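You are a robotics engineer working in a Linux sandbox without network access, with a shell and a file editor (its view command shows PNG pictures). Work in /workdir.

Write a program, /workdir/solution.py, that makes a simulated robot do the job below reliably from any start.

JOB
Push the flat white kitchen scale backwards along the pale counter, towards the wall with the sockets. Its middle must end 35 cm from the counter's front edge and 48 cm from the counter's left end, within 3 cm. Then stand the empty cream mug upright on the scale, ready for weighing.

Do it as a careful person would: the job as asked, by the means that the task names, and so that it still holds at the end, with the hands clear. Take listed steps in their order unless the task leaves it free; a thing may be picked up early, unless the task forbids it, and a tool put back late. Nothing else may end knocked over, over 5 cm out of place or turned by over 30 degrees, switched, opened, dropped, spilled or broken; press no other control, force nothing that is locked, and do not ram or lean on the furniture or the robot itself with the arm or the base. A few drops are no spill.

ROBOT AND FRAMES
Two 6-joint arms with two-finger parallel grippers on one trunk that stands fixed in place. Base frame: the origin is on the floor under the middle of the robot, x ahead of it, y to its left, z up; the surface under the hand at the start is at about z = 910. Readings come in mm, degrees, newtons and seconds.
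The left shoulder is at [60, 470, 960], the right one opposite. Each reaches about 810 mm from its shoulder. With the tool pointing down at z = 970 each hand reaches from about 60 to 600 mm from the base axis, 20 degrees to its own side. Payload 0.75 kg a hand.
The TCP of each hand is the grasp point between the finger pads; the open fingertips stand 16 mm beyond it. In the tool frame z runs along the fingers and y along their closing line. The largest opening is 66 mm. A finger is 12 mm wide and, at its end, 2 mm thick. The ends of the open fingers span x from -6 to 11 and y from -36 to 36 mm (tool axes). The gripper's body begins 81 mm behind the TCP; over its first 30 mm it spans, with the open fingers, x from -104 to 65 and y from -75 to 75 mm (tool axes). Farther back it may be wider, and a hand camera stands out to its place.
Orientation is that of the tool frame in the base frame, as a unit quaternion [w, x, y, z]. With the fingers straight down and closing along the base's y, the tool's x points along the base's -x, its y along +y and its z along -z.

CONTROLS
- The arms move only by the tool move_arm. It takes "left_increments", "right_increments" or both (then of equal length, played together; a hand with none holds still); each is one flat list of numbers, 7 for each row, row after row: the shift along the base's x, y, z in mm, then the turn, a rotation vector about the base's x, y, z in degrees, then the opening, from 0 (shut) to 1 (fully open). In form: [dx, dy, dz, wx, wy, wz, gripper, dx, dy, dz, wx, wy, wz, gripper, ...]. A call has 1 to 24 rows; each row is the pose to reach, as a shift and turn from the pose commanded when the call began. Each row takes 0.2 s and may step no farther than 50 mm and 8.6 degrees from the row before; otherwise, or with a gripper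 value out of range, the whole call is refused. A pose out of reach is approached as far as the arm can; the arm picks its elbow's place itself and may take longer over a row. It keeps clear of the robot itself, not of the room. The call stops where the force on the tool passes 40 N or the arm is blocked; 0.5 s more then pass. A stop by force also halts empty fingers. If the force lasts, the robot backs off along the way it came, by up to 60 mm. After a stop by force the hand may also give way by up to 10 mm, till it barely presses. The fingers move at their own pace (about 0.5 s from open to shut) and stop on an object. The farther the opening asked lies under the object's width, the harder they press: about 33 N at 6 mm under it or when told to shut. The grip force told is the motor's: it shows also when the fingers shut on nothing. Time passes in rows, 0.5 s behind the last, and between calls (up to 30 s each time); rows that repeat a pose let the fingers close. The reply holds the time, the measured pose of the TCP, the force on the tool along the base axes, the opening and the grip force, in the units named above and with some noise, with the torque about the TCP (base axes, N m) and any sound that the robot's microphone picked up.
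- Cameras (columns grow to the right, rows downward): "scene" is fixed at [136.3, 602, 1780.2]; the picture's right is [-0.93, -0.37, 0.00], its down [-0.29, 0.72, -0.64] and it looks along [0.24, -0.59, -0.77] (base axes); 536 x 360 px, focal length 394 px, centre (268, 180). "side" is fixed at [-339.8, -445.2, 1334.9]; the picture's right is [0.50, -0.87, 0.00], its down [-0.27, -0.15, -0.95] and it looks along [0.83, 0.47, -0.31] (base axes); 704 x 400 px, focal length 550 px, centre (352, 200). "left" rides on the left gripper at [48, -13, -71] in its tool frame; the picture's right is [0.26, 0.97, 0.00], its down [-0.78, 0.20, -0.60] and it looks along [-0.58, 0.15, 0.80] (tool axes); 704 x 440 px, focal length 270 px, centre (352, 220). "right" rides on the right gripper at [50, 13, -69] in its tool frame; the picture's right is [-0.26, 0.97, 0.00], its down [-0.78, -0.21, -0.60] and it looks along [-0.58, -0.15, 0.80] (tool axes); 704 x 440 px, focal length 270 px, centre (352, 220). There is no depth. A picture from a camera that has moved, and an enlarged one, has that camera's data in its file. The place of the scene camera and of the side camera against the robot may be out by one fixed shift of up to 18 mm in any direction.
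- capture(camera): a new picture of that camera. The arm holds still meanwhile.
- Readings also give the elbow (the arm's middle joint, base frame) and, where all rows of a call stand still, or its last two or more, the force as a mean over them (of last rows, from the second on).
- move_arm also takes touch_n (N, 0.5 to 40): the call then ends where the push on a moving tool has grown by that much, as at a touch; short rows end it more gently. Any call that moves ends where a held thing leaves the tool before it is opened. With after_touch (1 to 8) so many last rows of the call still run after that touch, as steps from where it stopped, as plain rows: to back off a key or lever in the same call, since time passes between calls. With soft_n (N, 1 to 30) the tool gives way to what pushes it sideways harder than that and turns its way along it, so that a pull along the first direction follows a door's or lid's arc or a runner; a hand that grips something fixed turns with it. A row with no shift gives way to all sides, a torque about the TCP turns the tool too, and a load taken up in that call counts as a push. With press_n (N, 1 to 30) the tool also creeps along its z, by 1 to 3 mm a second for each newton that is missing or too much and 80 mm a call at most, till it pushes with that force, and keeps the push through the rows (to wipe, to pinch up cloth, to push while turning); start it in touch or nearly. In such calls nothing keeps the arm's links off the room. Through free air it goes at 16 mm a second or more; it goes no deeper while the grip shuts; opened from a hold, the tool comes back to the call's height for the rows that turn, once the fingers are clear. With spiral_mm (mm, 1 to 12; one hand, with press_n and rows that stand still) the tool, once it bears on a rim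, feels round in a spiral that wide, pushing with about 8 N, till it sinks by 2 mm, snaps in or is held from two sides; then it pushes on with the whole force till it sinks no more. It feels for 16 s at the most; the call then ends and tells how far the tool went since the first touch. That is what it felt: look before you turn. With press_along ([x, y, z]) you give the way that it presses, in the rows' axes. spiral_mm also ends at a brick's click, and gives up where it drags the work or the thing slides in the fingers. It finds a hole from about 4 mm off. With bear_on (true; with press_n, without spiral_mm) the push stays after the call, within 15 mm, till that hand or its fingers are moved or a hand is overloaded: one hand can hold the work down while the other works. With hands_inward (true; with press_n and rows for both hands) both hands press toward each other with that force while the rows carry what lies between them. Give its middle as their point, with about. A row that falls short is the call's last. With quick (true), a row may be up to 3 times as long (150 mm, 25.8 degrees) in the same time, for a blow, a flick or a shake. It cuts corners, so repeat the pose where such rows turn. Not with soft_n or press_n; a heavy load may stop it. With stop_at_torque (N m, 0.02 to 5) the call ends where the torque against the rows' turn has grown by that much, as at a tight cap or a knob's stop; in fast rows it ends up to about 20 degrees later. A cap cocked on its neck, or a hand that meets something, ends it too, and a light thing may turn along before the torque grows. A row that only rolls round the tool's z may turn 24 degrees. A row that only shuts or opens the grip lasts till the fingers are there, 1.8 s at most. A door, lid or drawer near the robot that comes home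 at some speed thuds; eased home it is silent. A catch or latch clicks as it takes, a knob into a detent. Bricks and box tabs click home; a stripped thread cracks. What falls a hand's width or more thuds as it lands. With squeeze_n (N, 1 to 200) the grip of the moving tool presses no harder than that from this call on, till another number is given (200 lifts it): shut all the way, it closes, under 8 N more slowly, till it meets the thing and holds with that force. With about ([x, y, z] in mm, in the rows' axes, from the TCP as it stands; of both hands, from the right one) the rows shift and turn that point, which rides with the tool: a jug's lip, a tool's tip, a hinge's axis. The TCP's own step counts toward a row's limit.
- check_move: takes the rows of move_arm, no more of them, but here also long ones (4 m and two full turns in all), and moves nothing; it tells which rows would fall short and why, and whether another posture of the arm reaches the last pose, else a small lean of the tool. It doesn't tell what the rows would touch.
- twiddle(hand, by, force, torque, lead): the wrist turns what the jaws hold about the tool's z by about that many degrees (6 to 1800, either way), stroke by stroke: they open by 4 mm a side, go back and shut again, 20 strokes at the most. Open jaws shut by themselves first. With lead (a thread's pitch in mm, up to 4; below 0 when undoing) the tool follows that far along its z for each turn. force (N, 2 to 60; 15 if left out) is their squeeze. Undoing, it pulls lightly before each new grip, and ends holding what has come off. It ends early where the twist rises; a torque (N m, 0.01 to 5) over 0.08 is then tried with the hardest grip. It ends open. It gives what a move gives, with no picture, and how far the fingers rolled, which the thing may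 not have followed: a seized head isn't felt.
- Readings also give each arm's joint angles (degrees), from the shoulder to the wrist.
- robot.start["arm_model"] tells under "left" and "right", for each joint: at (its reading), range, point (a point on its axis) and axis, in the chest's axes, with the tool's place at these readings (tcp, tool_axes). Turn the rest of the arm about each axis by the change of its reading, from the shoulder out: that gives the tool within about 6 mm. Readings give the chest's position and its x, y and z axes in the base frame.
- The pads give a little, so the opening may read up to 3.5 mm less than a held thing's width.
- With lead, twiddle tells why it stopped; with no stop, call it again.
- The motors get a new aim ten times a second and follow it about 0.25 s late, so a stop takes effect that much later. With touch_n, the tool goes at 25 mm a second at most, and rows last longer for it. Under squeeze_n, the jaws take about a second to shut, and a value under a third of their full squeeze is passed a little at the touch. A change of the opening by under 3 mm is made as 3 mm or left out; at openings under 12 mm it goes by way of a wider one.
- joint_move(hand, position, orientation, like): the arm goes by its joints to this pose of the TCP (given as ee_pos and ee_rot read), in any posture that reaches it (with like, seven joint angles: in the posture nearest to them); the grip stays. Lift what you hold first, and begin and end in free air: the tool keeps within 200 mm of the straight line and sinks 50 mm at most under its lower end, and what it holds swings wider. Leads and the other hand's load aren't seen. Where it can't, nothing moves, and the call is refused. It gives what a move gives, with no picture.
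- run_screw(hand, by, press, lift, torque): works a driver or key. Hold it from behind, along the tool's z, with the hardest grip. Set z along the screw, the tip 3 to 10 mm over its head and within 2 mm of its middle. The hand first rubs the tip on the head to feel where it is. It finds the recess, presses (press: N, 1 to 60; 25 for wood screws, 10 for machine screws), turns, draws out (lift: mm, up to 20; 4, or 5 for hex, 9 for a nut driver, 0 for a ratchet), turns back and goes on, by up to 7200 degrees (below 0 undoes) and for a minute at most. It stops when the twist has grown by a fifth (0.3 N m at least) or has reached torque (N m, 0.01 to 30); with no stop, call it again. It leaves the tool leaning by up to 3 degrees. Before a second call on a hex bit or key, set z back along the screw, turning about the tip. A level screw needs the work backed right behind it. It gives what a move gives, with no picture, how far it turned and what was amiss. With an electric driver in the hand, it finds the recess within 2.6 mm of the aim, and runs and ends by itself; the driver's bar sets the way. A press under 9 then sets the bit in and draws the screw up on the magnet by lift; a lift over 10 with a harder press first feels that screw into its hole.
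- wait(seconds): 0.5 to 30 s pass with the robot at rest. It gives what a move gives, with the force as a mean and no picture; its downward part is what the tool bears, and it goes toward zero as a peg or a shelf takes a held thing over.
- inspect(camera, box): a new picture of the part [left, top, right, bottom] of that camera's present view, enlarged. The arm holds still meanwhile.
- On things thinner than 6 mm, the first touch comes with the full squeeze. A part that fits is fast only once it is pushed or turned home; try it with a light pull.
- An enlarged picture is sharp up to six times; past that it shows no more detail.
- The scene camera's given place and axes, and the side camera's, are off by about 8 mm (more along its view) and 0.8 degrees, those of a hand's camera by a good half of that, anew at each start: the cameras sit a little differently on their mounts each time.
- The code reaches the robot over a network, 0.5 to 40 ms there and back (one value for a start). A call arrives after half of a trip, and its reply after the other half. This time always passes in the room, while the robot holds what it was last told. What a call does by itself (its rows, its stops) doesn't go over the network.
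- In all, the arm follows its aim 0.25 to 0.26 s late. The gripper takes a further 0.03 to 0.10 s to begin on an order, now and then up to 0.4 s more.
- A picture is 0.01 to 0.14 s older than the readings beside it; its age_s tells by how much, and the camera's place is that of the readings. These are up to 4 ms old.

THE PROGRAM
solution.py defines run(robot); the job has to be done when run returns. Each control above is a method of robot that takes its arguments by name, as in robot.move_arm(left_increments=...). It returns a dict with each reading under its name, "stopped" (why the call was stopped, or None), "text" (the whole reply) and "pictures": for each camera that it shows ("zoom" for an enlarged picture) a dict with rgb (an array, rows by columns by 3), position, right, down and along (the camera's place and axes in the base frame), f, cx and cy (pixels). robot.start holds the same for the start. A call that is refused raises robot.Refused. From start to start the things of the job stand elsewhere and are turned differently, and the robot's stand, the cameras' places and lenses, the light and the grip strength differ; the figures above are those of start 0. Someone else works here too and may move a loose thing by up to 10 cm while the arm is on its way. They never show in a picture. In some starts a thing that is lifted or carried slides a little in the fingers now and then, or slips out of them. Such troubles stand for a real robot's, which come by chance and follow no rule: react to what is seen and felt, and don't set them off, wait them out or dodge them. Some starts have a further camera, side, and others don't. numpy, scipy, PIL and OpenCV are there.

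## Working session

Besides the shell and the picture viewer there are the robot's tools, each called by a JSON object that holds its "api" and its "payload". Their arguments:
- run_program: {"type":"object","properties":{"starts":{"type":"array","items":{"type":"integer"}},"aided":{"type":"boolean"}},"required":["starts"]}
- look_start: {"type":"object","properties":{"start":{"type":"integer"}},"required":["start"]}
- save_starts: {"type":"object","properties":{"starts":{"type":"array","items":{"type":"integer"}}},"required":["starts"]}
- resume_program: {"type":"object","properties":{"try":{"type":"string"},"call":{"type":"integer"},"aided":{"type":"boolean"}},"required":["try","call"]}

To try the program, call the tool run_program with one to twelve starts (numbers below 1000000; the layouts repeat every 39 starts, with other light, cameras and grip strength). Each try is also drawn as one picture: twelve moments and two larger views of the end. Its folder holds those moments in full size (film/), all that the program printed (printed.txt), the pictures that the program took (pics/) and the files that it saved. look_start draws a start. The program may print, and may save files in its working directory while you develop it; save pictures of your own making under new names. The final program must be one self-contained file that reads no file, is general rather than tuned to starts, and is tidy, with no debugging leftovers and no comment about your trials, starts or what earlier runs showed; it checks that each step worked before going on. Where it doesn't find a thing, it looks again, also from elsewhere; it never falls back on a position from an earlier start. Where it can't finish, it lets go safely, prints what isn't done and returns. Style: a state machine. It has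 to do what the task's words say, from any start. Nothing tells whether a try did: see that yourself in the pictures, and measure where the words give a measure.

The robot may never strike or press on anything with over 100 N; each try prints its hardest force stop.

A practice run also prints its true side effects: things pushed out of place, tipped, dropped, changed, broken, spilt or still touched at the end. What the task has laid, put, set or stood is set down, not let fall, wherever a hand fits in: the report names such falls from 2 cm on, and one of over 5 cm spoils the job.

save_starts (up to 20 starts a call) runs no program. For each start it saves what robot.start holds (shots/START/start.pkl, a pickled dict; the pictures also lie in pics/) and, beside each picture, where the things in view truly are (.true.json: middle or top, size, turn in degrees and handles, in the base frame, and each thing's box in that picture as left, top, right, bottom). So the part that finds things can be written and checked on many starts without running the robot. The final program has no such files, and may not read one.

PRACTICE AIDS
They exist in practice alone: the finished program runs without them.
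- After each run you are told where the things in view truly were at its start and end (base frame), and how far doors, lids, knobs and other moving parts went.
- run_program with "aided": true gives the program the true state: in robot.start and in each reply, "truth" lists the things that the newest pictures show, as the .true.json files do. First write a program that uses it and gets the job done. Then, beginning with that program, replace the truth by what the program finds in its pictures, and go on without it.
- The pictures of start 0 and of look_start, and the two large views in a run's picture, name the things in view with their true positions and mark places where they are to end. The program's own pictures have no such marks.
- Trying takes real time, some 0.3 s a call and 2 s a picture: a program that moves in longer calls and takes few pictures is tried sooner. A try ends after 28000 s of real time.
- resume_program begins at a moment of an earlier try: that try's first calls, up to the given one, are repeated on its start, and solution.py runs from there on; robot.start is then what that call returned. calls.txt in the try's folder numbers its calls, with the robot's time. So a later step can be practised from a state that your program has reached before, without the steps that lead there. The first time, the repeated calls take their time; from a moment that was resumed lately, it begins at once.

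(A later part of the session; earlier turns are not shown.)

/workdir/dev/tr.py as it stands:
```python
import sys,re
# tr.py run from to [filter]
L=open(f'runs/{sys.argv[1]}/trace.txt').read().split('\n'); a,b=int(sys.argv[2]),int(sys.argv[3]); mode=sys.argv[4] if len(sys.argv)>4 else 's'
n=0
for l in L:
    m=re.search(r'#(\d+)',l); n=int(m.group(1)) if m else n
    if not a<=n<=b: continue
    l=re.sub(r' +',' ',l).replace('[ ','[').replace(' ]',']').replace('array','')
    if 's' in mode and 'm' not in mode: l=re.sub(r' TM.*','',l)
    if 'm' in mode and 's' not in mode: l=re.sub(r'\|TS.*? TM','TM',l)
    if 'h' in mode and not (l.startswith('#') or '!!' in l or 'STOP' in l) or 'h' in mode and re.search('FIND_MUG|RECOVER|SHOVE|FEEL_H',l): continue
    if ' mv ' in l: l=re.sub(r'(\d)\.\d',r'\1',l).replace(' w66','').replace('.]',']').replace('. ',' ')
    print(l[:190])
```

```bash
cd /workdir; cat dev/p7_plan.py
```

```text
# ---------------------------------------------------------------- planning

LANE_HALF_WIDTH = 175.0


@dataclass
class Room:
    """What the hands have to keep clear of. The back of the counter, where the appliances stand,
    counts as taken but for a lane to the scale's goal."""
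    goal: np.ndarray = None
    mugs: tuple = ()
    glare: np.ndarray = None

    def clearance(self, points):
        """For each set of points, the least distance of them from the mugs and the back of the counter."""
        lane = -np.inf if self.goal is None else LANE_HALF_WIDTH - np.abs(points[..., 1] - self.goal[1])
        return np.minimum(np.maximum(FREE_AIR_X + 30 - points[..., 0], lane).min(-1), self.mug_clearance(points))

    def mug_clearance(self, points):
        least = np.full(points.shape[:-2], 1e3)
        for mug in self.mugs:
            least = np.minimum(least, mug.distance(points).min(-1))
        return least

    def hides(self, eyes, points):
        """For each eye and each point, whether a mug stands between them or the lamp's glare lies on the point."""
        hidden = np.zeros((len(eyes), len(points)), bool)
        if self.glare is not None:
            hidden |= norm(unit(points - eyes[:, None]) - unit(self.glare - eyes)[:, None]) < rad(10)
        for mug in self.mugs:
            rays = eyes[:, None] - points
            level = rays[..., :2] * np.clip((mug.rim - points[:, 2]) / rays[..., 2], 0, 1)[..., None]
            nearest = np.clip(((mug.xy - points[:, :2]) * level).sum(-1) / (norm(level) ** 2 + 1e-6), 0, 1)
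            hidden |= (norm(points[:, :2] + nearest[..., None] * level - mug.xy) < MUG_RADIUS + 6) & (points[:, 2] < mug.rim - 35)
        return hidden


def in_free_air(hull):
    return (hull[..., 2].min(-1) >= FREE_AIR_Z - 1) & (hull[..., 0].max(-1) <= FREE_AIR_X + 1)


def way_out(arm, room, position, axes):
    """Where the best straight way from a pose into the free air ends; the hand isn't turned on it."""
    hull = placed(arm.hull(), position, axes)
    if in_free_air(hull):
        return position
    angles = grid(bearing(arm.shoulder - position) + rad(span(75, 15)), rad(np.arange(20, 91, 10))).reshape(-1, 2)
    ways = at_height(direction(angles[:, 0]) * np.cos(angles[:, 1:]), np.sin(angles[:, 1]))
    lengths = np.maximum((FREE_AIR_Z - hull[:, 2].min()) / ways[:, 2], (hull[:, 0].max() - FREE_AIR_X) / np.maximum(-ways[:, 0], 0.01))
    shifts = (lengths[:, None] * np.linspace(0, 1, 13)[1:])[..., None] * ways[:, None]
    spare = arm.solve(position + shifts, axes)[1].min(1)
    clear = np.minimum(room.clearance(hull + shifts[:, :, None]), 30)
    return position + shifts[np.argmax(clear.min(1) + clear.mean(1) + 3 * np.minimum(spare, 8) - lengths / 30), -1]


def choose_lookout(arm, room, poses, needed, wanted, tried, cost):
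    """The best of these poses for a picture that shows the needed points, and many of the wanted ones; or None.

    cost(eyes, axes) tells what else speaks against a pose; places near the eyes tried before are shunned."""
    positions, axes = poses
    if not len(positions):
        return None
    eyes = positions + axes @ arm.camera.position
    margins = np.minimum(arm.margins(positions, axes, needed), 7) * ~room.hides(eyes, needed)
    seen = (arm.margins(positions, axes, wanted) > 3) & ~room.hides(eyes, wanted)
    costs = (cost(eyes, axes) + (7 - margins.min(1)) / 3 + (7 - margins.mean(1)) - 2 * seen.mean(1)
             + 0.15 * np.abs(arm.solve(positions, axes)[0] - arm.joints).sum(1))
    for eye in tried:
        costs += 3 * (norm(eyes - eye) < 0.25 * (eye[2] - COUNTER_Z))
    for k in np.argsort(costs)[:3000]:
        hull = placed(arm.hull(), positions[k], axes[k])
        if room.clearance(hull) > 20 and hull[:, 2].min() > SCALE_Z + 40:
            return positions[k], axes[k]
    return None


def scale_marks(scale):
    corners = grid([-98.0, -74.0], [-66.0, 32.0]).reshape(-1, 2)
    return at_height(scale.outward(np.concatenate([corners, [DISPLAY, LOGO + [0, 21], LOGO - [0, 21]]])), SCALE_Z)


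def survey_pose(arm, room, scale, corner, tried):
    """A pose high up, about midway between the scale and the counter's corner, that shows them both."""
    needed = np.concatenate([scale_marks(scale), at_height(corner + [[0, 0], [80, 0], [0, -120]], COUNTER_Z)])
    wanted = at_height(corner + [[0, -200], [0, -280], [0, -360], [0, -440], [130, 0], [180, 0], [0, 70], [80, 70]], COUNTER_Z)
    middle = (scale.xy[1] + corner[1]) / 2
    poses = arm.lookouts(np.concatenate([needed, wanted]).mean(0), [COUNTER_FRONT + 25, middle - 200, 1200],
                         [COUNTER_FRONT + 140, middle + 200, 1460])
    return choose_lookout(arm, room, poses, needed, wanted, tried,
                          lambda eyes, _: np.abs(eyes[:, 1] - middle) / 200 + np.maximum(1330 - eyes[:, 2], 0) / 100)


def overhead_pose(arm, room, needed, wanted, tried):
    """A pose for a steep look down at some points."""
    middle = needed.mean(0)
    poses = arm.lookouts(middle, middle + [-300, -200, 180], middle + [120, 350, 380])
    return choose_lookout(arm, room, poses, needed, wanted, tried, lambda eyes, _: norm(eyes[:, :2] - middle[:2]) / 120)


def close_pose(arm, room, position, axes, needed, heights, tried):
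    """A pose much like the given one, some way over it, from which the needed points are in sight."""
    def cost(eyes, others):
        shift = eyes - others @ arm.camera.position - position
        return norm(shift[:, :2]) / 90 + shift[:, 2] / 120 + norm(rotation_vector(others @ axes.T)) / rad(16)

    return choose_lookout(arm, room, arm.poses_over(position, axes, *heights), needed, needed, tried, cost)


# ---------------------------------------------------------------- planning the pushes

PUSH_Z = COUNTER_Z + 7.5
TIP_FRONT, TIP_BACK = FINGER[2] * [1, 0, 1], FINGER[1] * [1, 0, 1]

# The fingers' way down to the scale, and away from it: mm ahead of the first touch, mm over the pushing height.
RUN_UP = np.array([[-40.0, 42.0], [-26.0, 14.0], [-14.0, 2.0]])
RUN_OUT = np.array([[-10.0, 22.0], [-30.0, 48.0]])


def scale_holds():
    """Ways to set the open fingers against the scale so that it can't turn: against a side, or astride a corner.

    Each is the middle between the tips with their heading, and the way the scale then goes."""
    holds = [(Place(-SCALE_HALF * direction(way), way), way) for way in rad([0, 90, -90])]
    for side, heading in product((1, -1), rad(np.arange(30, 61, 6))):
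        gap = FULL_OPENING * direction(heading)[::-1]
        holds.append((Place((gap / 2 - SCALE_HALF) * [1, side], side * heading), side * bearing(SCALE_HALF - gap)))
    return holds


@dataclass
class Push:
    arm: Arm
    hold: Place
    tilt: float
    shift: np.ndarray
    end: float = None

    def pose(self, scale, along, height=0.0):
        """The tool's pose when it has gone so far from its first touch. It comes at a side squarely, at a corner aslant."""
        axes, along = tool_axes(scale.yaw + self.hold.yaw, self.tilt), np.asarray(along, float)[..., None]
        approach = direction(scale.yaw + rad(45) * round(self.hold.yaw / rad(45)))
        tips = scale.outward(self.hold.xy) + along * np.where(along < 0, approach, unit(self.shift))
        return at_height(tips - (axes @ TIP_FRONT)[:2], PUSH_Z + height - (axes @ (TIP_FRONT + TIP_BACK))[2] / 2), axes

    def touch_pose(self, scale):
        """The fingertips on the counter before the scale or, where that is too near the edge, on its bare top."""
        position, axes = self.pose(scale, -28.0)
        tips = placed(FINGER[1] * [[1, 1, 1], [1, -1, 1]], position, axes)
        if tips[:, 0].max() > COUNTER_FRONT + 22:
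            return position + (COUNTER_Z - tips[0, 2]) * UP, axes
        return at_height(scale.outward([-54.0, 0.0]), SCALE_Z) - axes @ TIP_BACK, axes


def plan_leg(arms, room, scale, hold, shift):
    """The cost of one straight push, and the push as it is best made; the cost is infinite if it can't be."""
    best = np.inf, None
    along = np.linspace(0, norm(shift), 2 + int(norm(shift) / 20))
    swept = room.mug_clearance(at_height(scale.outward(scale_outline(96)) + along[:, None, None] * unit(shift), SCALE_Z))
    if swept.min() < min(10, swept[0] - 1) or swept.min() <= 0:
        return best
    stations = np.concatenate([RUN_UP, grid(np.append(along[:-1:2], along[-1]), [0.0])[:, 0]])
    for arm, tilt in product(arms, rad(np.arange(0, 43, 6))):
        push = Push(arm, hold, tilt, shift)
        positions, axes = push.pose(scale, *stations.T)
        positions = np.concatenate([positions, [push.touch_pose(scale)[0]]])
        joints, spare = arm.solve(positions, axes)
        cost = (tilt / rad(22) - 0.55) ** 2 + max(50 - spare.min(), 0) / 30 + max(25 - swept.min(), 0) / 25
        if spare.min() > 12 and np.abs(joints[:, 5]).max() < rad(140) and cost < best[0]:
            clear = room.clearance(placed(arm.hull(), positions, axes)).min()
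            cost += max(30 - clear, 0) / 10
            if clear > 10 and cost < best[0]:
                best = cost, push
    return best


def plan_push(arms, room, scale):
    """The first of one or two pushes that bring the scale to its goal, or at least nearer; or None."""
    wanted, holds = room.goal - scale.xy, scale_holds()
    plans = []
    for hold, way in holds:
        way = scale.yaw + way + np.clip(wrap(bearing(wanted) - scale.yaw - way), -rad(2.5), rad(2.5))
        plans.append([(hold, max(wanted @ direction(way), 0) * direction(way))])
    for (first, way), (second, then) in permutations(holds, 2):
        ways = direction(scale.yaw + np.array([way, then]))
        if abs(np.sin(way - then)) > 0.25:
            lengths = np.linalg.solve(ways.T, wanted)
            if lengths.min() > 10:
                plans.append(list(zip((first, second), lengths[:, None] * ways)))

    def left_over(plan):
        return norm(wanted - sum(shift for _, shift in plan))

    def effort(plan):
        sideways = sum(abs(hold.yaw) > rad(80) for hold, _ in plan)
        return len(plan) + 1.5 * sideways + (left_over(plan) / 6) ** 2

    best = np.inf, None
    for plan in sorted((p for p in plans if left_over(p) < min(0.75 * norm(wanted), 22)), key=effort):
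        cost, place, pushes = effort(plan), scale, []
        for hold, shift in plan:
            if cost < best[0]:
                more, push = plan_leg(arms, room, place, hold, shift)
                cost, place, pushes = cost + more, Place(place.xy + shift, place.yaw), pushes + [push]
        if cost < best[0]:
            best = cost, pushes[0]
    return best[1]


# ---------------------------------------------------------------- planning the mug's way

CARRY_GAP = 17.0


@dataclass
class Pinch:
    """A grip on a mug's wall, one finger inside: on the hand's left (side 1) or right, the hand leaning along the wall."""
    arm: Arm
    side: int
    tilt: float

    def pose(self, xy, rim, heading):
        axes = tool_axes(heading, self.tilt)
        wall = (MUG_RADIUS - MUG_WALL / 2) * direction(heading + self.side * np.pi / 2)
        depth = np.interp(self.tilt, rad([20, 45]), [15.0, 9.0])
        return at_height(xy + wall + 7 * np.tan(self.tilt) * direction(heading), rim - depth) - axes @ [3, 0, 2], axes

    def clear_of(self, position, axes):
        """The pose with the fingers just drawn out of the mug, from that of the grip."""
        back = 10 * np.tan(self.tilt) * direction(bearing(axes[..., 1]) - np.pi / 2)
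        return position + at_height(-back, 42.0), axes


@dataclass
class Carry:
    pinch: Pinch
    heading: float
    turn: float
    via: np.ndarray
    target: Mug
    cost: float

    def way(self, mug, scale):
        """Middles, rim heights and headings from over the mug's place to over its target, low over what lies below."""
        stops = np.array([mug.xy, self.via, self.target.xy])
        marks = np.concatenate([[0], np.cumsum(norm(np.diff(stops, axis=0)) + 1e-6)])
        along = np.linspace(0, marks[-1], 2 + int(max(marks[-1] / 18, abs(self.turn) / rad(5))))
        xy = np.stack([np.interp(along, marks, column) for column in stops.T], -1)
        below = np.interp(from_scale(scale, xy) - MUG_RADIUS, [20, 65], [SCALE_Z, COUNTER_Z])
        return xy, below + CARRY_GAP + MUG_HEIGHT, self.heading + self.turn * along / marks[-1]


def from_scale(scale, xy):
    return norm(np.maximum(np.abs(scale.inward(xy)) - SCALE_HALF, 0))


def carried_points(xy, rims, yaws):
    """Points low on the outline of a mug with its handle, for each of its places."""
    handle = np.array([[HANDLE_REACH], [60.0]]) * direction(yaws)[:, None]
    outline = np.concatenate([np.broadcast_to(MUG_RADIUS * RING[::3], (len(xy), 16, 2)), handle], 1)
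    return at_height(xy[:, None] + outline, rims[:, None] - 60)


def pinch_costs(pinch, room, mug, headings, least_spare):
    """What speaks against each heading for a pinch on a mug that stands in a place.

    An arm near its full stretch is hard to steer, and its friction then reads as a large force."""
    arm, costs = pinch.arm, np.full(len(headings), np.inf)
    positions, axes = pinch.pose(mug.xy, mug.rim, headings)
    joints, spare = arm.solve(positions, axes)
    for higher in ((positions + CARRY_GAP * UP, axes), pinch.clear_of(positions, axes)):
        spare = np.minimum(spare, arm.solve(*higher)[1])
    able = (spare > least_spare) & (np.abs(joints[:, 5]) < rad(140)) & (np.abs(joints[:, 3]) < rad(100))
    if mug.yaw is not None:
        able &= np.abs(wrap(headings + pinch.side * np.pi / 2 - mug.yaw)) > rad(45)
    hull = placed(arm.hull(), positions[able], axes[able])
    clear = room.clearance(hull)
    if mug.yaw is not None:
        clear = np.minimum(clear, mug.handle_distance(hull).min(-1) + 4)
    costs[able] = np.where(clear > 10, np.maximum(28 - clear, 0) / 12 + (np.maximum(36 - spare[able], 0) / 13) ** 2, np.inf)
    return costs


def plan_carry(arms, room, scale, mug, targets):
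    """The best way to take the mug to one of the targets (pairs of a cost and a place); or None.

    The room must not hold this mug itself."""
    headings, options = rad(np.arange(-180, 180, 6.0)), []
    for arm, side, tilt in product(arms, (1, -1), rad(np.arange(6, 49, 3))):
        pinch = Pinch(arm, side, tilt)
        picks = pinch_costs(pinch, room, mug, headings, 20) + (tilt / rad(26)) ** 3
        if np.isfinite(picks).any():
            for cost, target in targets:
                turns = wrap(headings - headings[:, None])
                costs = cost + picks[:, None] + pinch_costs(pinch, room, target, headings, 6) + np.abs(turns) / rad(150)
                for i in np.argsort(costs.min(1))[:6]:
                    j = np.argmin(costs[i])
                    options.append(Carry(pinch, headings[i], turns[i, j], mug.xy, target, costs[i, j]))
    for carry in sorted((c for c in options if c.cost < np.inf), key=lambda c: c.cost)[:150]:
        end, arm = carry.target.xy, carry.pinch.arm
        for via in ((mug.xy + end) / 2, np.array([min(mug.xy[0], 450), end[1] + 50]), np.array([330.0, (mug.xy[1] + end[1]) / 2])):
            carry.via = via
            xy, rims, heading = carry.way(mug, scale)
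            positions, axes = carry.pinch.pose(xy, rims, heading)
            joints, spare = arm.solve(positions, axes)
            load = room.clearance(carried_points(xy, rims, mug.yaw + heading - carry.heading))
            if (spare.min() > 4 and np.abs(np.diff(joints, axis=0)).max() < rad(20) and load.min() > min(15, load[0] - 1)
                    and room.clearance(placed(arm.hull(MUG_WALL), positions, axes)).min() > 10):
                return carry
    return None


def scale_targets(scale, arms):
    """Places for the mug on the scale: its middle, or a little toward the nearer shoulder."""
    toward = unit(min((arm.shoulder[:2] - scale.xy for arm in arms), key=norm))
    return [((offset / 15) ** 2, Mug(scale.xy + offset * toward, None, SCALE_Z + MUG_HEIGHT)) for offset in (0, 12, 24)]


def free_spots(room, scale, mug):
    """Places on the counter's front where the mug can stand for a while, the nearest first."""
    spots = grid(COUNTER_FRONT + np.array([75, 130, 185]), room.goal[1] + np.arange(-100, 401, 50)).reshape(-1, 2)
    able = np.minimum(from_scale(scale, spots), room.mug_clearance(at_height(spots[:, None], COUNTER_Z))) > HANDLE_REACH + 15
    return [Mug(xy, None) for xy in sorted(spots[able & (norm(spots - mug.xy) > 50)], key=lambda xy: norm(xy - mug.xy))]


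def on_scale(mug, scale):
    return bool(mug.rim > COUNTER_Z + MUG_HEIGHT and (np.abs(scale.inward(mug.xy)) < SCALE_HALF - MUG_RADIUS).all())


def plan_loading(arms, room, scale, mug):
    """The carry that brings the mug onto the scale or, where that is hard, to a spot from which it is easier."""
    targets = scale_targets(scale, arms)
    best = plan_carry(arms, room, scale, mug, targets)
    least = best.cost if best else np.inf
    if not best or best.pinch.tilt > rad(43):
        for spot in free_spots(room, scale, mug)[:14]:
            first = plan_carry(arms, room, scale, mug, [(0.0, spot)])
            then = first and plan_carry(arms, room, scale, Mug(spot.xy, mug.yaw + first.turn), targets)
            if then and first.cost + then.cost + 1.5 < least:
                best, least = first, first.cost + then.cost + 1.5
    return best


def plan_clearing(arms, room, scale, mug):
    """The carry that takes the mug out of the way of the pushes; or None."""
    for spot in free_spots(room, scale, mug):
        carry = plan_carry(arms, room, scale, mug, [(0.0, spot)])
        if carry and plan_push(arms, replace(room, mugs=(*room.mugs, Mug(spot.xy, mug.yaw + carry.turn))), scale):
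            return carry
    return None
```

```bash
cd /workdir; cat dev/p8_job.py dev/harness.py dev/trace.py
```

```text
# ---------------------------------------------------------------- moving and looking

class Setback(Exception):
    """A step went otherwise than planned; the job looks afresh and goes on from what it sees."""


class Hands:
    """Moves the arms and takes pictures."""

    def __init__(self, robot):
        self.robot = robot
        self.arms = self.left, self.right = Arm("left", robot.start), Arm("right", robot.start)

    def read(self, reply):
        for arm in self.arms:
            arm.read(reply)
        return reply

    def capture(self, camera):
        return self.robot.capture(camera=camera)["pictures"][camera]

    def look(self, arm):
        return arm.view(self.capture(arm.name))

    def play(self, arm, path):
        """Moves along a path of joints; False if the robot stopped on the way."""
        aims = arm.aims([*path, path[-1]])
        for first in range(0, len(aims), 24):
            rows = arm.rows(aims[first:first + 24])
            if self.read(self.robot.move_arm(**{arm.name + "_increments": rows}))["stopped"]:
                arm.halt()
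                return False
        return True

    def move(self, arm, way):
        """Moves through the air on the path that way() gives. As friction alone can stop it, it tries again."""
        held = arm.holds()
        for _ in range(3):
            arrived = self.play(arm, way())
            if held and not arm.holds():
                raise Setback("the mug slipped out")
            if arrived:
                return arm.learn_sag()
        raise Setback(f"the {arm.name} hand was stopped on its way")

    def glide(self, arm, position, axes, step=25.0):
        self.move(arm, lambda: arm.line(position, axes, step))

    def settle(self, arm, position, axes, step=15.0):
        for _ in range(3):
            self.glide(arm, position, axes, step)
            if norm(arm.position - position) < 3:
                break
        if norm(arm.position - position) > 10:
            raise Setback(f"the {arm.name} hand doesn't get to its place")

    def feel_down(self, arm, position, axes):
        """Lowers the hand till something holds it back, as it should near this pose, and eases off there.

        The soft joints keep the touch light."""
        self.glide(arm, position + 12 * UP, axes, 8.0)
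        for depth in range(-4, 30, 8):
            before, aim = arm.position[2], position - depth * UP
            arrived = self.play(arm, arm.line(aim, axes, 4.0))
            if arrived and depth > 0 and before - arm.position[2] < 2.5 and arm.position[2] - aim[2] > 7:
                arm.heading_for = arm.joints
                self.play(arm, [arm.joints])
                return
        raise Setback(f"the {arm.name} hand felt nothing under it")

    def travel(self, arm, room, position, axes):
        """Goes to a pose: straight where that is short and clear, else by way of the free air."""
        positions, turns = map(np.array, zip(*between((arm.position, arm.axes), (position, axes), 25.0)))
        hull = placed(arm.hull(), positions, turns)
        if (len(positions) > 7 or room.clearance(hull).min() < 15 or hull[..., 2].min() < SCALE_Z + 25
                or arm.solve(positions, turns)[1].min() < 5):
            if not in_free_air(placed(arm.hull(), arm.position, arm.axes)):
                self.glide(arm, way_out(arm, room, arm.position, arm.axes), arm.axes)
            entry = way_out(arm, room, position, axes)
            self.move(arm, lambda: arm.swing(entry, axes))
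            if norm(entry - position) < 1:
                return
        self.glide(arm, position, axes)

    def park(self, arm, room):
        position = np.array([270.0, 480.0 * arm.side, FREE_AIR_Z + 85])
        if norm(arm.position - position) > 40:
            self.travel(arm, room, position, tool_axes(0.0, rad(10)))

    def look_from(self, arm, room, pose, tried):
        """Takes a picture from a pose, with the other arm out of the way, and notes its eye as tried."""
        if pose is None:
            raise Setback("there is no place to look from")
        self.park(self.right if arm is self.left else self.left, room)
        self.travel(arm, room, *pose)
        view = self.look(arm)
        tried.append(view.position)
        return view

    def grip(self, arm, opening):
        arm.opening = opening
        self.read(self.robot.move_arm(**{arm.name + "_increments": arm.rows([arm.aim] * 4)}))


# ---------------------------------------------------------------- the job

class Job:
    """The state machine. Each state is a method that gives the next state, or None at the end."""
    MOST_STEPS, MOST_SETBACKS = 70, 10

    def __init__(self, robot):
        self.hands = Hands(robot)
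        self.scale = self.goal = self.mug = self.plan = self.pinch = None
        self.mug_seen = False
        self.other_mugs, self.corners, self.glares, self.failed_eyes = [], [], [], []
        self.pushes = self.setbacks = 0
        self.undone = ["the scale isn't at its place", "the mug isn't on the scale"]

    def run(self):
        state = self.search
        for _ in range(self.MOST_STEPS):
            try:
                state = state()
            except (Setback, self.hands.robot.Refused) as trouble:
                print(f"{state.__name__}: {trouble}")
                self.setbacks += 1
                state = self.recover if self.setbacks <= self.MOST_SETBACKS else None
            if state is None:
                break
        for step in (self.let_go, self.park):
            try:
                step()
            except (Setback, self.hands.robot.Refused) as trouble:
                print(f"{step.__name__}: {trouble}")
        print("Not done: " + "; ".join(self.undone) if self.undone else "Done.")

    # ------------------------------------------------------------ what is known

    def room(self, *mugs):
        glare = np.median(self.glares, 0) if self.glares else None
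        return Room(self.goal, (*self.other_mugs, *filter(None, mugs)), glare)

    def sight_scale(self, view, around):
        """Fits the scale in a picture from high up, and notes where the lamp's glare falls."""
        glare = find_glare(view)
        if glare is not None:
            self.glares.append(glare)
        fit = find_scale(view, around, (260, 280))
        if fit is None:
            self.hands.left.correct(*self.hands.left.reading)
        return fit

    def corner_guess(self, attempt):
        """Where the counter's corner was seen, or else one of the places beyond the things on it where it may be."""
        if self.corners and attempt % 4 != 3:
            return self.corners[-1]
        nearest = max([self.scale.xy[1] + 480, *(mug.xy[1] + 130 for mug in self.room(self.mug).mugs)])
        return np.array([COUNTER_FRONT, nearest + (0, 100, 200, 50, -100)[attempt % 5]])

    def note_mugs(self, view):
        middle = np.array([COUNTER_FRONT + 230, view.position[1]])
        for kind, mug in find_mugs(view, self.scale, middle, (230, 480))[::-1]:
            known = [self.mug] if kind == "cream" else self.other_mugs
            for old in filter(None, known):
                if mug.yaw is None and norm(old.xy - mug.xy) < 25:
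                    mug.yaw = old.yaw
            if kind == "cream":
                self.mug, self.mug_seen = mug, True
            else:
                self.other_mugs = [old for old in known if norm(old.xy - mug.xy) > 120] + [mug]

    # ------------------------------------------------------------ states that look

    def search(self):
        """Finds the scale: where it was last, where the fixed cameras suggest, or anywhere along the counter."""
        hands, arm, tried = self.hands, self.hands.left, []
        middle = np.array([COUNTER_FRONT + 190, 0.0])
        guesses = [guess for camera in ("scene", "side") if camera in hands.robot.start["pictures"]
                   for guess in scale_candidates(View.of(hands.capture(camera)), middle, (230, 450)) if guess[0] > 0.8]
        places = [self.scale, *(place for _, place in sorted(guesses, key=lambda guess: -guess[0])[:1])]
        for spot in [place.xy for place in places if place] + [middle + [0, y] for y in (-150, 50, -270, 200, -50)]:
            needed, wanted = (at_height(spot + radius * RING[::6], SCALE_Z) for radius in (115, 210))
            room = self.room(self.mug)
            fit = self.sight_scale(hands.look_from(arm, room, overhead_pose(arm, room, needed, wanted, tried), tried), spot)
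            if fit:
                view, self.scale, _ = fit
                arm.trust(view)
                self.note_mugs(view)
                return self.survey
        raise Setback("the scale isn't to be seen")

    def survey(self):
        """Measures the scale's place from the counter's corner; two pictures must agree on that corner."""
        arm, misses, self.mug_seen = self.hands.left, 0, False
        for attempt in range(8):
            room = self.room(self.mug)
            pose = survey_pose(arm, room, self.scale, self.corner_guess(attempt), self.failed_eyes)
            read = self.hands.look_from(arm, room, pose, self.failed_eyes)
            fit = self.sight_scale(read, self.scale.xy)
            if fit is None:
                misses += 1
                if misses == 3:
                    return self.search
                continue
            view, self.scale, marks = fit
            self.note_mugs(view)
            measured = measure_counter(read, view, self.scale, marks, self.room(self.mug).mugs)
            if measured:
                view, self.scale, corner, doubt = measured
                agreed = any(norm(corner - earlier) < 25 for earlier in self.corners)
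                self.corners.append(corner)
                if agreed and doubt < 5 + attempt and (len(marks) == 4 or attempt > 2):
                    arm.trust(view)
                    self.note_mugs(view)
                    self.goal, self.failed_eyes = corner + GOAL_FROM_CORNER, []
                    return self.find_mug
        raise Setback("the counter's corner isn't to be made out")

    def find_mug(self):
        """Looks down at the cream mug till its place, its handle and its neighbours are known."""
        arm, tried = self.hands.left, []
        spots = [self.mug.xy] if self.mug else []
        spots += [np.array([COUNTER_FRONT + 130, self.goal[1] + y]) for y in (250, 80, 380, -100)] + [self.scale.xy]
        for looks in range(9):
            if self.mug_seen and (on_scale(self.mug, self.scale) or self.mug.yaw is not None and (self.other_mugs or looks > 1)):
                return self.choose
            if self.mug_seen and looks > 3:
                self.mug.yaw = bearing(self.mug.xy - tried[-1][:2])
                return self.choose
            if not (self.mug_seen or spots):
                break
            spot = self.mug.xy if self.mug_seen else spots.pop(0)
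            needed, wanted = (at_height(spot + radius * RING[::6], COUNTER_Z + MUG_HEIGHT) for radius in (75, 170))
            room = self.room(self.mug)
            self.note_mugs(self.hands.look_from(arm, room, overhead_pose(arm, room, needed, wanted, tried), tried))
        raise Setback("the cream mug isn't to be seen standing")

    def choose(self):
        """Judges what is still to do, and plans the next push or carry."""
        arms, miss = self.hands.arms, norm(self.goal - self.scale.xy)
        loaded = on_scale(self.mug, self.scale)
        self.undone = ([f"the scale is {miss:.0f} mm from its place"] * int(miss > GOAL_TOLERANCE - 5)
                       + ["the mug isn't on the scale"] * (not loaded))
        if miss > (GOAL_TOLERANCE - 5 if loaded else 12 + 2 * self.pushes) and self.pushes < 7:
            self.plan = None if loaded else plan_push(arms, self.room(self.mug), self.scale)
            if self.plan:
                return self.push
            if miss > GOAL_TOLERANCE - 8:
                self.plan = plan_clearing(arms, self.room(), self.scale, self.mug)
                if self.plan:
                    return self.pick_up
        if loaded:
            return None
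        self.plan = plan_loading(arms, self.room(), self.scale, self.mug)
        return self.plan and self.pick_up

    # ------------------------------------------------------------ states that push the scale

    def push(self):
        """Checks the scale from close by, which also shows how the hand stands, and brings the hand before it."""
        hands, push, arm, tried = self.hands, self.plan, self.plan.arm, []
        room, planned = self.room(self.mug), self.scale
        for _ in range(3):
            pose = close_pose(arm, room, *push.pose(planned, RUN_UP[1, 0]), scale_marks(planned), (70, 260), tried)
            fit = find_scale(hands.look_from(arm, room, pose, tried), planned.xy, (230, 230))
            if fit:
                break
        else:
            raise Setback("the scale doesn't show from close by")
        view, self.scale, _ = fit
        twist = wrap(planned.yaw - self.scale.yaw)
        seen = Place(Place(view.pivot[:2], twist).outward(self.scale.xy - view.pivot[:2]), planned.yaw)
        if norm(seen.xy - planned.xy) > 28 or abs(twist) > rad(9):
            raise Setback("the scale isn't where it was")
        arm.trust(view.corrected(0.0, twist * UP))
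        way, self.scale = unit(push.shift), seen
        push.end = min(seen.xy @ way, planned.xy @ way) + norm(push.shift)
        hands.travel(arm, room, *push.pose(seen, *RUN_UP[0]))
        self.check_scale(arm)
        return self.feel_height

    def check_scale(self, arm):
        """Makes sure that the scale lies where the hand is making for, and refines its place."""
        drift = scale_drift(self.hands.look(arm), self.scale, 15)
        if drift is None:
            raise Setback("the scale isn't before the fingers")
        self.scale = Place(self.scale.xy + drift, self.scale.yaw)

    def feel_height(self):
        """The scale is too flat for the height that pictures give, so the fingertips find it by a light touch."""
        hands, push, arm = self.hands, self.plan, self.plan.arm
        position, axes = push.touch_pose(self.scale)
        hands.glide(arm, position + 24 * UP, axes)
        self.check_scale(arm)
        hands.feel_down(arm, position, axes)
        arm.correct(at_height(arm.position[:2], position[2]), arm.axes)
        hands.glide(arm, position + 32 * UP, axes)
        return self.shove

    def shove(self):
        """Slides the scale in short strokes, for as long as a look after each shows that it goes along."""
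        hands, push, arm = self.hands, self.plan, self.plan.arm
        for station in RUN_UP[:-1]:
            hands.glide(arm, *push.pose(self.scale, *station), 12.0)
            self.check_scale(arm)
        start, way, stops = self.scale, unit(push.shift), 0
        hands.glide(arm, *push.pose(start, *RUN_UP[-1]), 8.0)
        self.pushes += 1
        length = push.end - start.xy @ way
        for along in np.linspace(0, length, 2 + int(length / 30)):
            position, axes = push.pose(start, along, 1.5 * stops)
            arrived = hands.play(arm, arm.line(position, axes, 8.0))
            behind = position - arm.position
            self.scale = Place(start.xy + max(along - behind[:2] @ way, 0) * way, start.yaw)
            stops += not arrived
            if stops > 2 or scale_drift(hands.look(arm), self.scale, 14) is None:
                break
            if arrived and norm(behind) < 15:
                arm.learn_sag()
        for station in RUN_OUT:
            hands.glide(arm, *push.pose(self.scale, *station), 12.0)
        return self.survey

    # ------------------------------------------------------------ states that move the mug

    def sight_mug(self, view):
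        """Refines the mug's place and the hand's pose from a close picture; False if the mug doesn't show."""
        for score, xy in rim_candidates(view, self.mug.xy, (130, 130), self.mug.rim)[:2]:
            seen = replace(self.mug, xy=xy)
            kind, near = mug_kind(view, seen), norm(xy - self.mug.xy) < 28
            fit = score > 0.4 and (kind == "cream" or near and kind is None) and fit_mug(view, seen)
            if fit:
                view, self.mug = fit
                if not near:
                    self.mug.yaw = None
                    raise Setback("the mug isn't where it was")
                self.plan.pinch.arm.trust(view)
                return True
        return False

    def pick_up(self):
        """Checks the mug from close by and pinches its wall."""
        hands, carry, pinch, arm, tried = self.hands, self.plan, self.plan.pinch, self.plan.pinch.arm, []
        room, rim = self.room(self.mug), at_height(self.mug.xy + MUG_RADIUS * RING[::6], self.mug.rim)
        for _ in range(3):
            pose = close_pose(arm, room, *pinch.pose(self.mug.xy, self.mug.rim, carry.heading), rim, (70, 200), tried)
            if self.sight_mug(hands.look_from(arm, room, pose, tried)):
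                break
        else:
            raise Setback("the mug doesn't show from close by")
        hands.glide(arm, *pinch.clear_of(*pinch.pose(self.mug.xy, self.mug.rim, carry.heading)), 15.0)
        self.sight_mug(hands.look(arm))
        self.pinch = pinch
        hands.settle(arm, *pinch.pose(self.mug.xy, self.mug.rim, carry.heading), 10.0)
        hands.grip(arm, 0.0)
        if not arm.holds():
            raise Setback("the fingers missed the mug's wall")
        return self.carry

    def carry(self):
        """Lifts the mug a little and takes it over its target."""
        hands, carry, pinch, arm = self.hands, self.plan, self.pinch, self.pinch.arm
        xy, rims, headings = carry.way(self.mug, self.scale)
        hands.settle(arm, *pinch.pose(xy[0], rims[0], headings[0]), 8.0)
        path = arm.solve(*pinch.pose(xy, rims, headings))[0]
        for part in np.array_split(np.arange(1, len(path)), 1 + len(path) // 4):
            hands.look(arm)
            hands.move(arm, lambda: path[part][np.argmin(norm(path[part] - arm.joints)):])
            self.mug = Mug(xy[part[-1]], self.mug.yaw, self.mug.rim)
        hands.look(arm)
        return self.set_down

    def set_down(self):
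        """Lowers the mug till it stands, and lets it go."""
        carry = self.plan
        self.hands.feel_down(self.pinch.arm, *self.pinch.pose(carry.target.xy, carry.target.rim, carry.heading + carry.turn))
        self.mug = replace(carry.target, yaw=self.mug.yaw + carry.turn)
        self.release()
        return self.survey

    def release(self):
        pinch, arm, self.pinch = self.pinch, self.pinch.arm, None
        self.hands.grip(arm, FULL_OPENING)
        self.hands.glide(arm, *pinch.clear_of(arm.position, arm.axes), 10.0)

    # ------------------------------------------------------------ states after a setback and at the end

    def recover(self):
        self.let_go()
        return self.survey if self.scale else self.search

    def let_go(self):
        if self.pinch:
            self.release()

    def park(self):
        for arm in self.hands.arms:
            self.hands.park(arm, self.room(self.mug))


def run(robot):
    Job(robot).run()


# ======== development only
import pickle, traceback, time
np.set_printoptions(precision=1,suppress=True,linewidth=200)
def note_truth(truth,r):
    T=r.get('truth') or []
    m=sorted([t for t in T if t['name']=='mug'],key=lambda t:t['centre'][1])
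    for t in T: truth[t['name']]=t
    if len(m)==2 and 'blue' not in truth: truth['blue']=m[1]
    if 'blue' in truth and m:
        d=[norm(np.array(t['centre'])-truth['blue']['centre']) for t in m]
        for t,e in zip(m,d):
            truth['blue' if (e==min(d) and (len(m)==2 or e<15)) else 'cream']=t
    elif m: truth['cream']=m[0]
def true_mug(t): return Mug(np.array(t['centre'][:2])-19*direction(rad(t['yaw'])),rad(t['yaw']),t['centre'][2]+47.5)
def true_scale(T): return Place(np.array(T['kitchen scale']['centre'][:2]),rad(T['kitchen scale']['yaw']+90))
def true_corner(T): return np.array([280,T['tea counter worktop']['top'][1]+750])
class Spy:
    def __init__(s,robot): s._r=robot; s.start=robot.start; s.Refused=robot.Refused; s.log=[('start',{},robot.start)]; s.truth={}; note_truth(s.truth,robot.start)
    def __getattr__(s,n):
        f=getattr(s._r,n)
        def g(**k):
            r=f(**k); s.log.append((n,k,r)); note_truth(s.truth,r); return r
        return g
    def mark(s,tag,**k): s.log.append(('mark',dict(tag=tag,**k),{}))
    def save(s): pickle.dump(s.log,open('log.pkl','wb'))

_run=run
def run(robot):
    spy=Spy(robot); job=Job(spy); T=spy.truth; out=open('trace.txt','w')
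    def log(*a): print(*a,file=out,flush=True)
    def ncall(): return sum(n not in('mark','start') for n,_,_ in spy.log)
    def clock(): return [r['clock'] for _,_,r in spy.log if 'clock' in r][-1]
    def truth():
        s=''
        if 'kitchen scale' in T:
            S=true_scale(T); s+=f' |TS{S.xy}{np.degrees(S.yaw):.0f}'
            if job.scale is not None: s+=f' d{job.scale.xy-S.xy}{np.degrees(wrap(job.scale.yaw-S.yaw)):.1f}'
        if 'cream' in T:
            M=true_mug(T['cream']); s+=f' TM{M.xy} z{T["cream"]["foot_top_z"][0]} t{T["cream"]["tilt"]}'
            if job.mug is not None: s+=f' d{job.mug.xy-M.xy}{None if job.mug.yaw is None else round(np.degrees(wrap(job.mug.yaw-M.yaw)))}'
        return s
    now=['']
    def wrap_state(n):
        f=getattr(job,n)
        def g(*a):
            now[0]=n; extra=''
            p=job.plan
            if n=='push': extra=f' {p.arm.name} hold{np.degrees(p.hold.yaw):.0f} tilt{np.degrees(p.tilt):.0f} shift{p.shift}'
            if n=='pick_up': extra=f' {p.pinch.arm.name} s{p.pinch.side} t{np.degrees(p.pinch.tilt):.0f} h{np.degrees(p.heading):.0f} turn{np.degrees(p.turn):.0f} to{p.target.xy}{p.target.rim}'
            if n=='choose': extra=f' miss{job.goal-job.scale.xy} others{[m.xy for m in job.other_mugs]}'
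            log(f'#{ncall()} {clock():.0f}s {n.upper()}{extra}{truth()}')
            try: return f(*a)
            except Exception as e: log('  !!',repr(e)); raise
        g.__name__=n; setattr(job,n,g)
    for n in STATES:
        if hasattr(job,n): wrap_state(n)
    h=job.hands; cap=h.capture; play=h.play
    def capture(camera):
        spy.mark(now[0],errors={a.name:(a.shift.copy(),a.twist.copy()) for a in h.arms}); p=cap(camera); log(f'  #{ncall()} pic {camera}{truth()}'); return p
    h.capture=capture
    def play_(arm,path):
        ok=play(arm,path); P=arm.pose(path[-1])[0]; r=spy.log[-1][2]
        if not ok or now[0] in VERBOSE: log(f'  #{ncall()} mv {arm.name[0]} at{arm.position} err{arm.position-P} F{np.array(r[arm.name+"_force"])} w{arm.width}','' if ok else 'STOP '+r['stopped'][:70])
        return ok
    h.play=play_
    for a in h.arms:
        def tr(view,a=a,f=a.trust):
            P=a.position.copy(); A=a.axes.copy(); f(view); log(f'    trust {a.name[0]} dP{a.position-P} dA{np.degrees(rotation_vector(a.axes@A.T))} tw{np.degrees(rotation_vector(a.twist))} tcp{a.position-a.reading[0]} cal{a.calibrated}')
        a.trust=tr
    try: job.run()
    except Exception: log(traceback.format_exc()); print('CRASH',traceback.format_exc()[-400:])
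    finally:
        log(f'#{ncall()} {clock():.0f}s END{truth()}'); spy.save()
STATES='search survey find_mug choose push feel_height shove pick_up carry set_down recover right_mug'.split()
VERBOSE=('push','feel_height','shove','pick_up','carry','set_down')
```

```bash
cd /workdir; ls runs | tail -20; python3 dev/tr.py 011_start7 0 300 sh | cut -c1-220 | head -120
```

```text
008_start19
008_start2
008_start4
008_start7
008_start8
009_start0
009_start2
009_start3
010_start13
010_start14
010_start19
010_start2
010_start3
010_start7
011_start1
011_start11
011_start14
011_start17
011_start3
011_start7
#0 0s SEARCH |TS[425. -230.]0
#6 10s SURVEY |TS[425. -230.]0 d[-7. -6.]-0.8
#11 20s CHOOSE miss[200. 102.1] others[([361. , 248.7])] |TS[425. -230.]0 d[4.2 -4.7]0.1
#11 20s PUSH right hold36 tilt12 shift[200.8 100.5] |TS[425. -230.]0 d[4.2 -4.7]0.1
 #23 mv r at[299 -311 928] err[-0 -0 12] F[-5 -4 -2] STOP stopped in row 4 (right hand): the force on the tool passed its limit 
 #24 mv r at[300 -310 928] err[0 0 20] F[2 -0 2] STOP stopped in row 4 (right hand): the force on the tool passed its limit 
 #25 mv r at[301 -310 928] err[1 1 28] F[2 0 3] STOP stopped in row 4 (right hand): the force on the tool passed its limit 
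 !! Setback('the right hand felt nothing under it')
#25 40s SURVEY |TS[425. -230.]0 d[-8.5 -1.7]0.1
#29 50s CHOOSE miss[200. 103.2] others[([356.5, 250.8])] |TS[425. -230.]0 d[1.6 -3.1]0.3
#29 50s PUSH right hold36 tilt12 shift[201. 101.2] |TS[425. -230.]0 d[1.6 -3.1]0.3
 #41 mv r at[300 -310 928] err[0 0 13] F[0 -0 5] STOP stopped in row 4 (right hand): the force on the tool passed its limit 
 #42 mv r at[300 -309 929] err[0 1 21] F[0 -2 4] STOP stopped in row 5 (right hand): the force on the tool passed its limit 
 #43 mv r at[300 -309 929] err[1 1 30] F[0 -1 5] STOP stopped in row 4 (right hand): the force on the tool passed its limit 
 !! Setback('the right hand felt nothing under it')
#43 70s SURVEY |TS[425. -230.]0 d[-8.1 -0.5]0.3
#47 80s CHOOSE miss[199.7 104.8] others[([356.5, 251.])] |TS[425. -230.]0 d[2.2 -3.3]0.2
#47 80s PUSH right hold54 tilt12 shift[127.3 104.6] |TS[425. -230.]0 d[2.2 -3.3]0.2
 #59 mv r at[307 -320 928] err[-0 0 13] F[-0 -1 4] STOP stopped in row 4 (right hand): the force on the tool passed its limit 
 #60 mv r at[307 -320 929] err[-0 0 21] F[-0 0 4] STOP stopped in row 4 (right hand): the force on the tool passed its limit 
 #61 mv r at[307 -319 929] err[-0 0 30] F[0 -1 5] STOP stopped in row 4 (right hand): the force on the tool passed its limit 
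 !! Setback('the right hand felt nothing under it')
#61 101s SURVEY |TS[425. -230.]0 d[-7.6 -2.2]0.2
#65 111s CHOOSE miss[199.8 104.4] others[([356.5, 252.])] |TS[425. -230.]0 d[2.3 -2.3]0.2
#65 111s PUSH right hold54 tilt12 shift[126.6 104.1] |TS[425. -230.]0 d[2.3 -2.3]0.2
 #77 mv r at[306 -321 929] err[-0 -0 13] F[-4 -3 -0] STOP stopped in row 4 (right hand): the force on the tool passed its limit 
 #78 mv r at[306 -321 929] err[-0 -0 21] F[-1 -1 3] STOP stopped in row 5 (right hand): the force on the tool passed its limit 
 #79 mv r at[306 -321 929] err[0 0 30] F[1 0 5] STOP stopped in row 5 (right hand): the force on the tool passed its limit 
 !! Setback('the right hand felt nothing under it')
#79 133s SURVEY |TS[425. -230.]0 d[-8.5 -2.4]0.2
#83 143s CHOOSE miss[199.6 104.9] others[([356.5, 251.7])] |TS[425. -230.]0 d[1.4 -2.6]0.3
#83 143s PUSH right hold54 tilt12 shift[126.4 104.4] |TS[425. -230.]0 d[1.4 -2.6]0.3
 #95 mv r at[303 -322 928] err[0 -1 12] F[-1 -1 4] STOP stopped in row 4 (right hand): the force on the tool passed its limit 
 #96 mv r at[303 -322 928] err[0 -1 20] F[0 -0 4] STOP stopped in row 5 (right hand): the force on the tool passed its limit 
 #97 mv r at[303 -322 928] err[-0 -1 29] F[2 -0 5] STOP stopped in row 4 (right hand): the force on the tool passed its limit 
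 !! Setback('the right hand felt nothing under it')
#97 165s SURVEY |TS[425. -230.]0 d[-11.5 -3.3]0.3
#101 175s CHOOSE miss[199.2 105.8] others[([356.5, 250.4])] |TS[425. -230.]0 d[1.9 -2.9]0.2
#101 175s PUSH right hold54 tilt12 shift[128.2 105.5] |TS[425. -230.]0 d[1.9 -2.9]0.2
 !! Setback("the scale isn't where it was")
#105 187s SURVEY |TS[425. -230.]0 d[-20.2 -2.8]-3.0
#109 197s CHOOSE miss[199.4 105.7] others[([356.5, 250.4])] |TS[425. -230.]0 d[0.2 -2.6]0.4
#109 197s PUSH right hold54 tilt12 shift[127.1 105.2] |TS[425. -230.]0 d[0.2 -2.6]0.4
#144 235s SURVEY |TS[542. -134.]-4 d[-6.5 3.4]4.4
#148 244s CHOOSE miss[82. 6.4] others[([356.5, 250.7])] |TS[542. -134.]-4 d[3.4 -0.6]-0.1
#148 244s PUSH right hold0 tilt12 shift[47.3 -3.4] |TS[542. -134.]-4 d[3.4 -0.6]-0.1
#174 275s SURVEY |TS[574. -131.]-2 d[-3.4 -9.4]-2.1
#178 284s CHOOSE miss[50.3 2.2] others[([359.5, 251.4])] |TS[574. -131.]-2 d[6.1 -0.9]-0.4
#178 284s PUSH right hold0 tilt12 shift[50.3 0.1] |TS[574. -131.]-2 d[6.1 -0.9]-0.4
#204 314s SURVEY |TS[608. -127.]0 d[-3. -12.6]-2.4
#208 324s CHOOSE miss[16.2 -2.4] others[([358. , 249.6])] |TS[608. -127.]0 d[4.8 -1.3]-0.3
#208 324s PICK_UP right s1 t33 h36 turn12 to[612.8 -128.3]1023.0 |TS[608. -127.]0 d[4.8 -1.3]-0.3
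 !! Setback("the mug doesn't show from close by")
#215 337s SURVEY |TS[608. -127.]0 d[4.8 -1.3]-0.3
#218 346s CHOOSE miss[16.1 -4.3] others[([359.5, 249.])] |TS[608. -127.]0 d[6.7 -1.6]-0.2
#218 346s PICK_UP right s1 t33 h42 turn6 to[614.7 -128.6]1023.0 |TS[608. -127.]0 d[6.7 -1.6]-0.2
 !! Setback("the mug doesn't show from close by")
#225 359s SURVEY |TS[608. -127.]0 d[6.7 -1.6]-0.2
#228 368s CHOOSE miss[15.8 -2.6] others[([359.5, 250.4])] |TS[608. -127.]0 d[6.8 -0.5]-0.5
#228 368s PICK_UP right s1 t33 h42 turn6 to[614.8 -127.5]1023.0 |TS[608. -127.]0 d[6.8 -0.5]-0.5
 !! Setback("the mug isn't where it was")
#231 378s SURVEY |TS[608. -127.]0 d[6.8 -0.5]-0.5
#235 392s END |TS[608. -127.]0 d[6.5 -1.1]-0.2
```

```bash
cd /workdir; cat dev/tr.py dev/show.py dev/data.py
```

```text
import sys,re
# tr.py run from to [filter]
L=open(f'runs/{sys.argv[1]}/trace.txt').read().split('\n'); a,b=int(sys.argv[2]),int(sys.argv[3]); mode=sys.argv[4] if len(sys.argv)>4 else 's'
n=0
for l in L:
    m=re.search(r'#(\d+)',l); n=int(m.group(1)) if m else n
    if not a<=n<=b: continue
    l=re.sub(r' +',' ',l).replace('[ ','[').replace(' ]',']').replace('array','')
    if 's' in mode and 'm' not in mode: l=re.sub(r' TM.*','',l)
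    if 'm' in mode and 's' not in mode: l=re.sub(r'\|TS.*? TM','TM',l)
    if 'h' in mode and not (l.startswith('#') or '!!' in l or 'STOP' in l) or 'h' in mode and re.search('FIND_MUG|RECOVER|SHOVE|FEEL_H',l): continue
    if ' mv ' in l: l=re.sub(r'(\d)\.\d',r'\1',l).replace(' w66','').replace('.]',']').replace('. ',' ')
    print(l[:190])
# show.py cols scale run:call,call ...
import sys,pickle,cv2,numpy as np
ims=[]
for a in sys.argv[3:]:
    d,ns=a.split(':'); L=[x for x in pickle.load(open(f'runs/{d}/log.pkl','rb')) if x[0]!='mark']
    for n in ns.split(','):
        im=np.ascontiguousarray(list(L[int(n)][2]['pictures'].values())[0]['rgb'][...,::-1]); im=cv2.resize(im,(704,440))
        cv2.putText(im,f'{d} {n}',(4,24),0,0.8,(0,255,255),2); ims.append(im)
c=int(sys.argv[1]); f=float(sys.argv[2])
while len(ims)%c: ims.append(ims[0]*0)
cv2.imwrite('v/a.png',cv2.resize(np.vstack([np.hstack(ims[i:i+c]) for i in range(0,len(ims),c)]),None,fx=f,fy=f,interpolation=cv2.INTER_AREA))
import pickle,glob,json,sys,time
sys.path.insert(0,'dev')
exec(''.join(open(f).read() for f in sorted(glob.glob('dev/p[1-7]_*.py'))+['dev/harness.py']))
def hand_views(d,tags=None,errors=True):
    L=pickle.load(open(d+'/log.pkl','rb')); s=L[0][2]
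    arms={n:Arm(n,s) for n in('left','right')}
    truth={}; tag=None; n=-1
    for name,k,r in L:
        if name=='mark':
            tag=k['tag']
            for x,e in k.get('errors',{}).items():
                if errors and isinstance(e,tuple): arms[x].shift,arms[x].twist=e
        else: n+=1
        if 'left_ee_pos' in r:
            for a in arms.values(): a.read(r)
        note_truth(truth,r)
        if name=='capture' and k['camera'] in arms:
            a=arms[k['camera']]; p=r['pictures'][a.name]; v=a.view(p); a.n=n
            if tags is not None and tag not in tags: continue
            yield tag,a,v,np.ascontiguousarray(p['rgb']).copy(),dict(truth)
def draw(im,v,P,c,closed=False):
    u=v.project(P); cv2.polylines(im,[np.clip(u*16,-1e6,1e6).astype(np.int32)],closed,c,1,cv2.LINE_AA,4)
def label(im,t): cv2.putText(im,t,(4,22),0,0.7,(255,255,0),2); return im
def sheet(ims,cols,f=1.0,out='v/a.png'):
    ims=list(ims)
    while len(ims)%cols: ims.append(ims[0]*0)
    im=np.vstack([np.hstack(ims[i:i+cols]) for i in range(0,len(ims),cols)])[...,::-1]
    cv2.imwrite(out,cv2.resize(im,None,fx=f,fy=f,interpolation=cv2.INTER_AREA))
```

```bash
cd /workdir; python3 dev/tr.py 011_start7 208 235 m | cut -c1-220; python3 dev/show.py 3 0.6 011_start7:211,213,215,221,223,231
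```

```text
 #208 pic left TM[330.2 78.7] z910.0 t0 d[5.3 0.1]0
 trust l dP[0. -0. -1.7] dA[-0.4 0. 0.2] tw[-1.3 -3.6 -2.] tcp[-0. -0. 2.9] calTrue
#208 324s FIND_MUG TM[330.2 78.7] z910.0 t0 d[3.8 -0.2]0
#208 324s CHOOSE miss[16.2 -2.4] others[([358. , 249.6])] TM[330.2 78.7] z910.0 t0 d[3.8 -0.2]0
#208 324s PICK_UP right s1 t33 h36 turn12 to[612.8 -128.3]1023.0 TM[330.2 78.7] z910.0 t0 d[3.8 -0.2]0
 #209 mv l at[265 477 1122] err[-4 -2 -7] F[8 1 8] 
 #210 mv r at[302 86 1058] err[6 -1 -15] F[-5 -24 -6] 
 #211 pic right TM[330.2 78.7] z910.0 t0 d[3.8 -0.2]0
 #212 mv r at[293 56 1086] err[1 -1 -0] F[6 25 6] 
 #213 pic right TM[330.2 78.7] z910.0 t0 d[3.8 -0.2]0
 #214 mv r at[264 100 1103] err[-1 1 0] F[-2 -20 -7] 
 #215 pic right TM[330.2 78.7] z910.0 t0 d[3.8 -0.2]0
 !! Setback("the mug doesn't show from close by")
#215 337s RECOVER TM[330.2 78.7] z910.0 t0 d[3.8 -0.2]0
#215 337s SURVEY TM[330.2 78.7] z910.0 t0 d[3.8 -0.2]0
 #218 pic left TM[330.2 78.7] z910.0 t0 d[3.8 -0.2]0
 trust l dP[0. -0. -1.5] dA[0.5 0.3 -0.6] tw[-0.9 -3.2 -2.6] tcp[-0. -0. 1.5] calTrue
#218 346s FIND_MUG TM[330.2 78.7] z910.0 t0 d[5.3 0.8]3
#218 346s CHOOSE miss[16.1 -4.3] others[([359.5, 249.])] TM[330.2 78.7] z910.0 t0 d[5.3 0.8]3
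#218 346s PICK_UP right s1 t33 h42 turn6 to[614.7 -128.6]1023.0 TM[330.2 78.7] z910.0 t0 d[5.3 0.8]3
 #219 mv l at[265 477 1119] err[-4 -2 -10] F[9 -0 6] 
 #220 mv r at[283 81 1083] err[6 -1 -9] F[-4 -17 -5] 
 #221 pic right TM[330.2 78.7] z910.0 t0 d[5.3 0.8]3
 #222 mv r at[253 131 1088] err[1 0 -1] F[-4 -26 -8] 
 #223 pic right TM[330.2 78.7] z910.0 t0 d[5.3 0.8]3
 #224 mv r at[243 24 1077] err[1 -2 -0] F[3 17 3] 
 #225 pic right TM[330.2 78.7] z910.0 t0 d[5.3 0.8]3
 !! Setback("the mug doesn't show from close by")
#225 359s RECOVER TM[330.2 78.7] z910.0 t0 d[5.3 0.8]3
#225 359s SURVEY TM[330.2 78.7] z910.0 t0 d[5.3 0.8]3
 #228 pic left TM[330.2 78.7] z910.0 t0 d[5.3 0.8]3
 trust l dP[0. 0. 1.1] dA[0.3 0.2 -0.1] tw[-0.6 -3.1 -2.7] tcp[-0. -0. 2.5] calTrue
#228 368s FIND_MUG TM[330.2 78.7] z910.0 t0 d[5.3 2.2]3
#228 368s CHOOSE miss[15.8 -2.6] others[([359.5, 250.4])] TM[330.2 78.7] z910.0 t0 d[5.3 2.2]3
#228 368s PICK_UP right s1 t33 h42 turn6 to[614.8 -127.5]1023.0 TM[330.2 78.7] z910.0 t0 d[5.3 2.2]3
 #229 mv l at[264 474 1120] err[-5 -5 -10] F[9 -0 7] 
 #230 mv r at[287 83 1080] err[10 -1 -12] F[-6 -23 -9] 
 #231 pic right TM[330.2 78.7] z910.0 t0 d[5.3 2.2]3
 !! Setback("the mug isn't where it was")
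#231 378s RECOVER TM[330.2 78.7] z910.0 t0 d[-27.7 -14.7]None
#231 378s SURVEY TM[330.2 78.7] z910.0 t0 d[-27.7 -14.7]None
 #234 pic left TM[330.2 78.7] z910.0 t0 d[-27.7 -14.7]None
 trust l dP[-0. 0. -1.2] dA[-0.1 -0.1 -0.] tw[-0.7 -3.2 -2.8] tcp[-0. -0. 1.3] calTrue
#235 392s END TM[330.2 78.7] z910.0 t0 d[3.8 0.7]3
```

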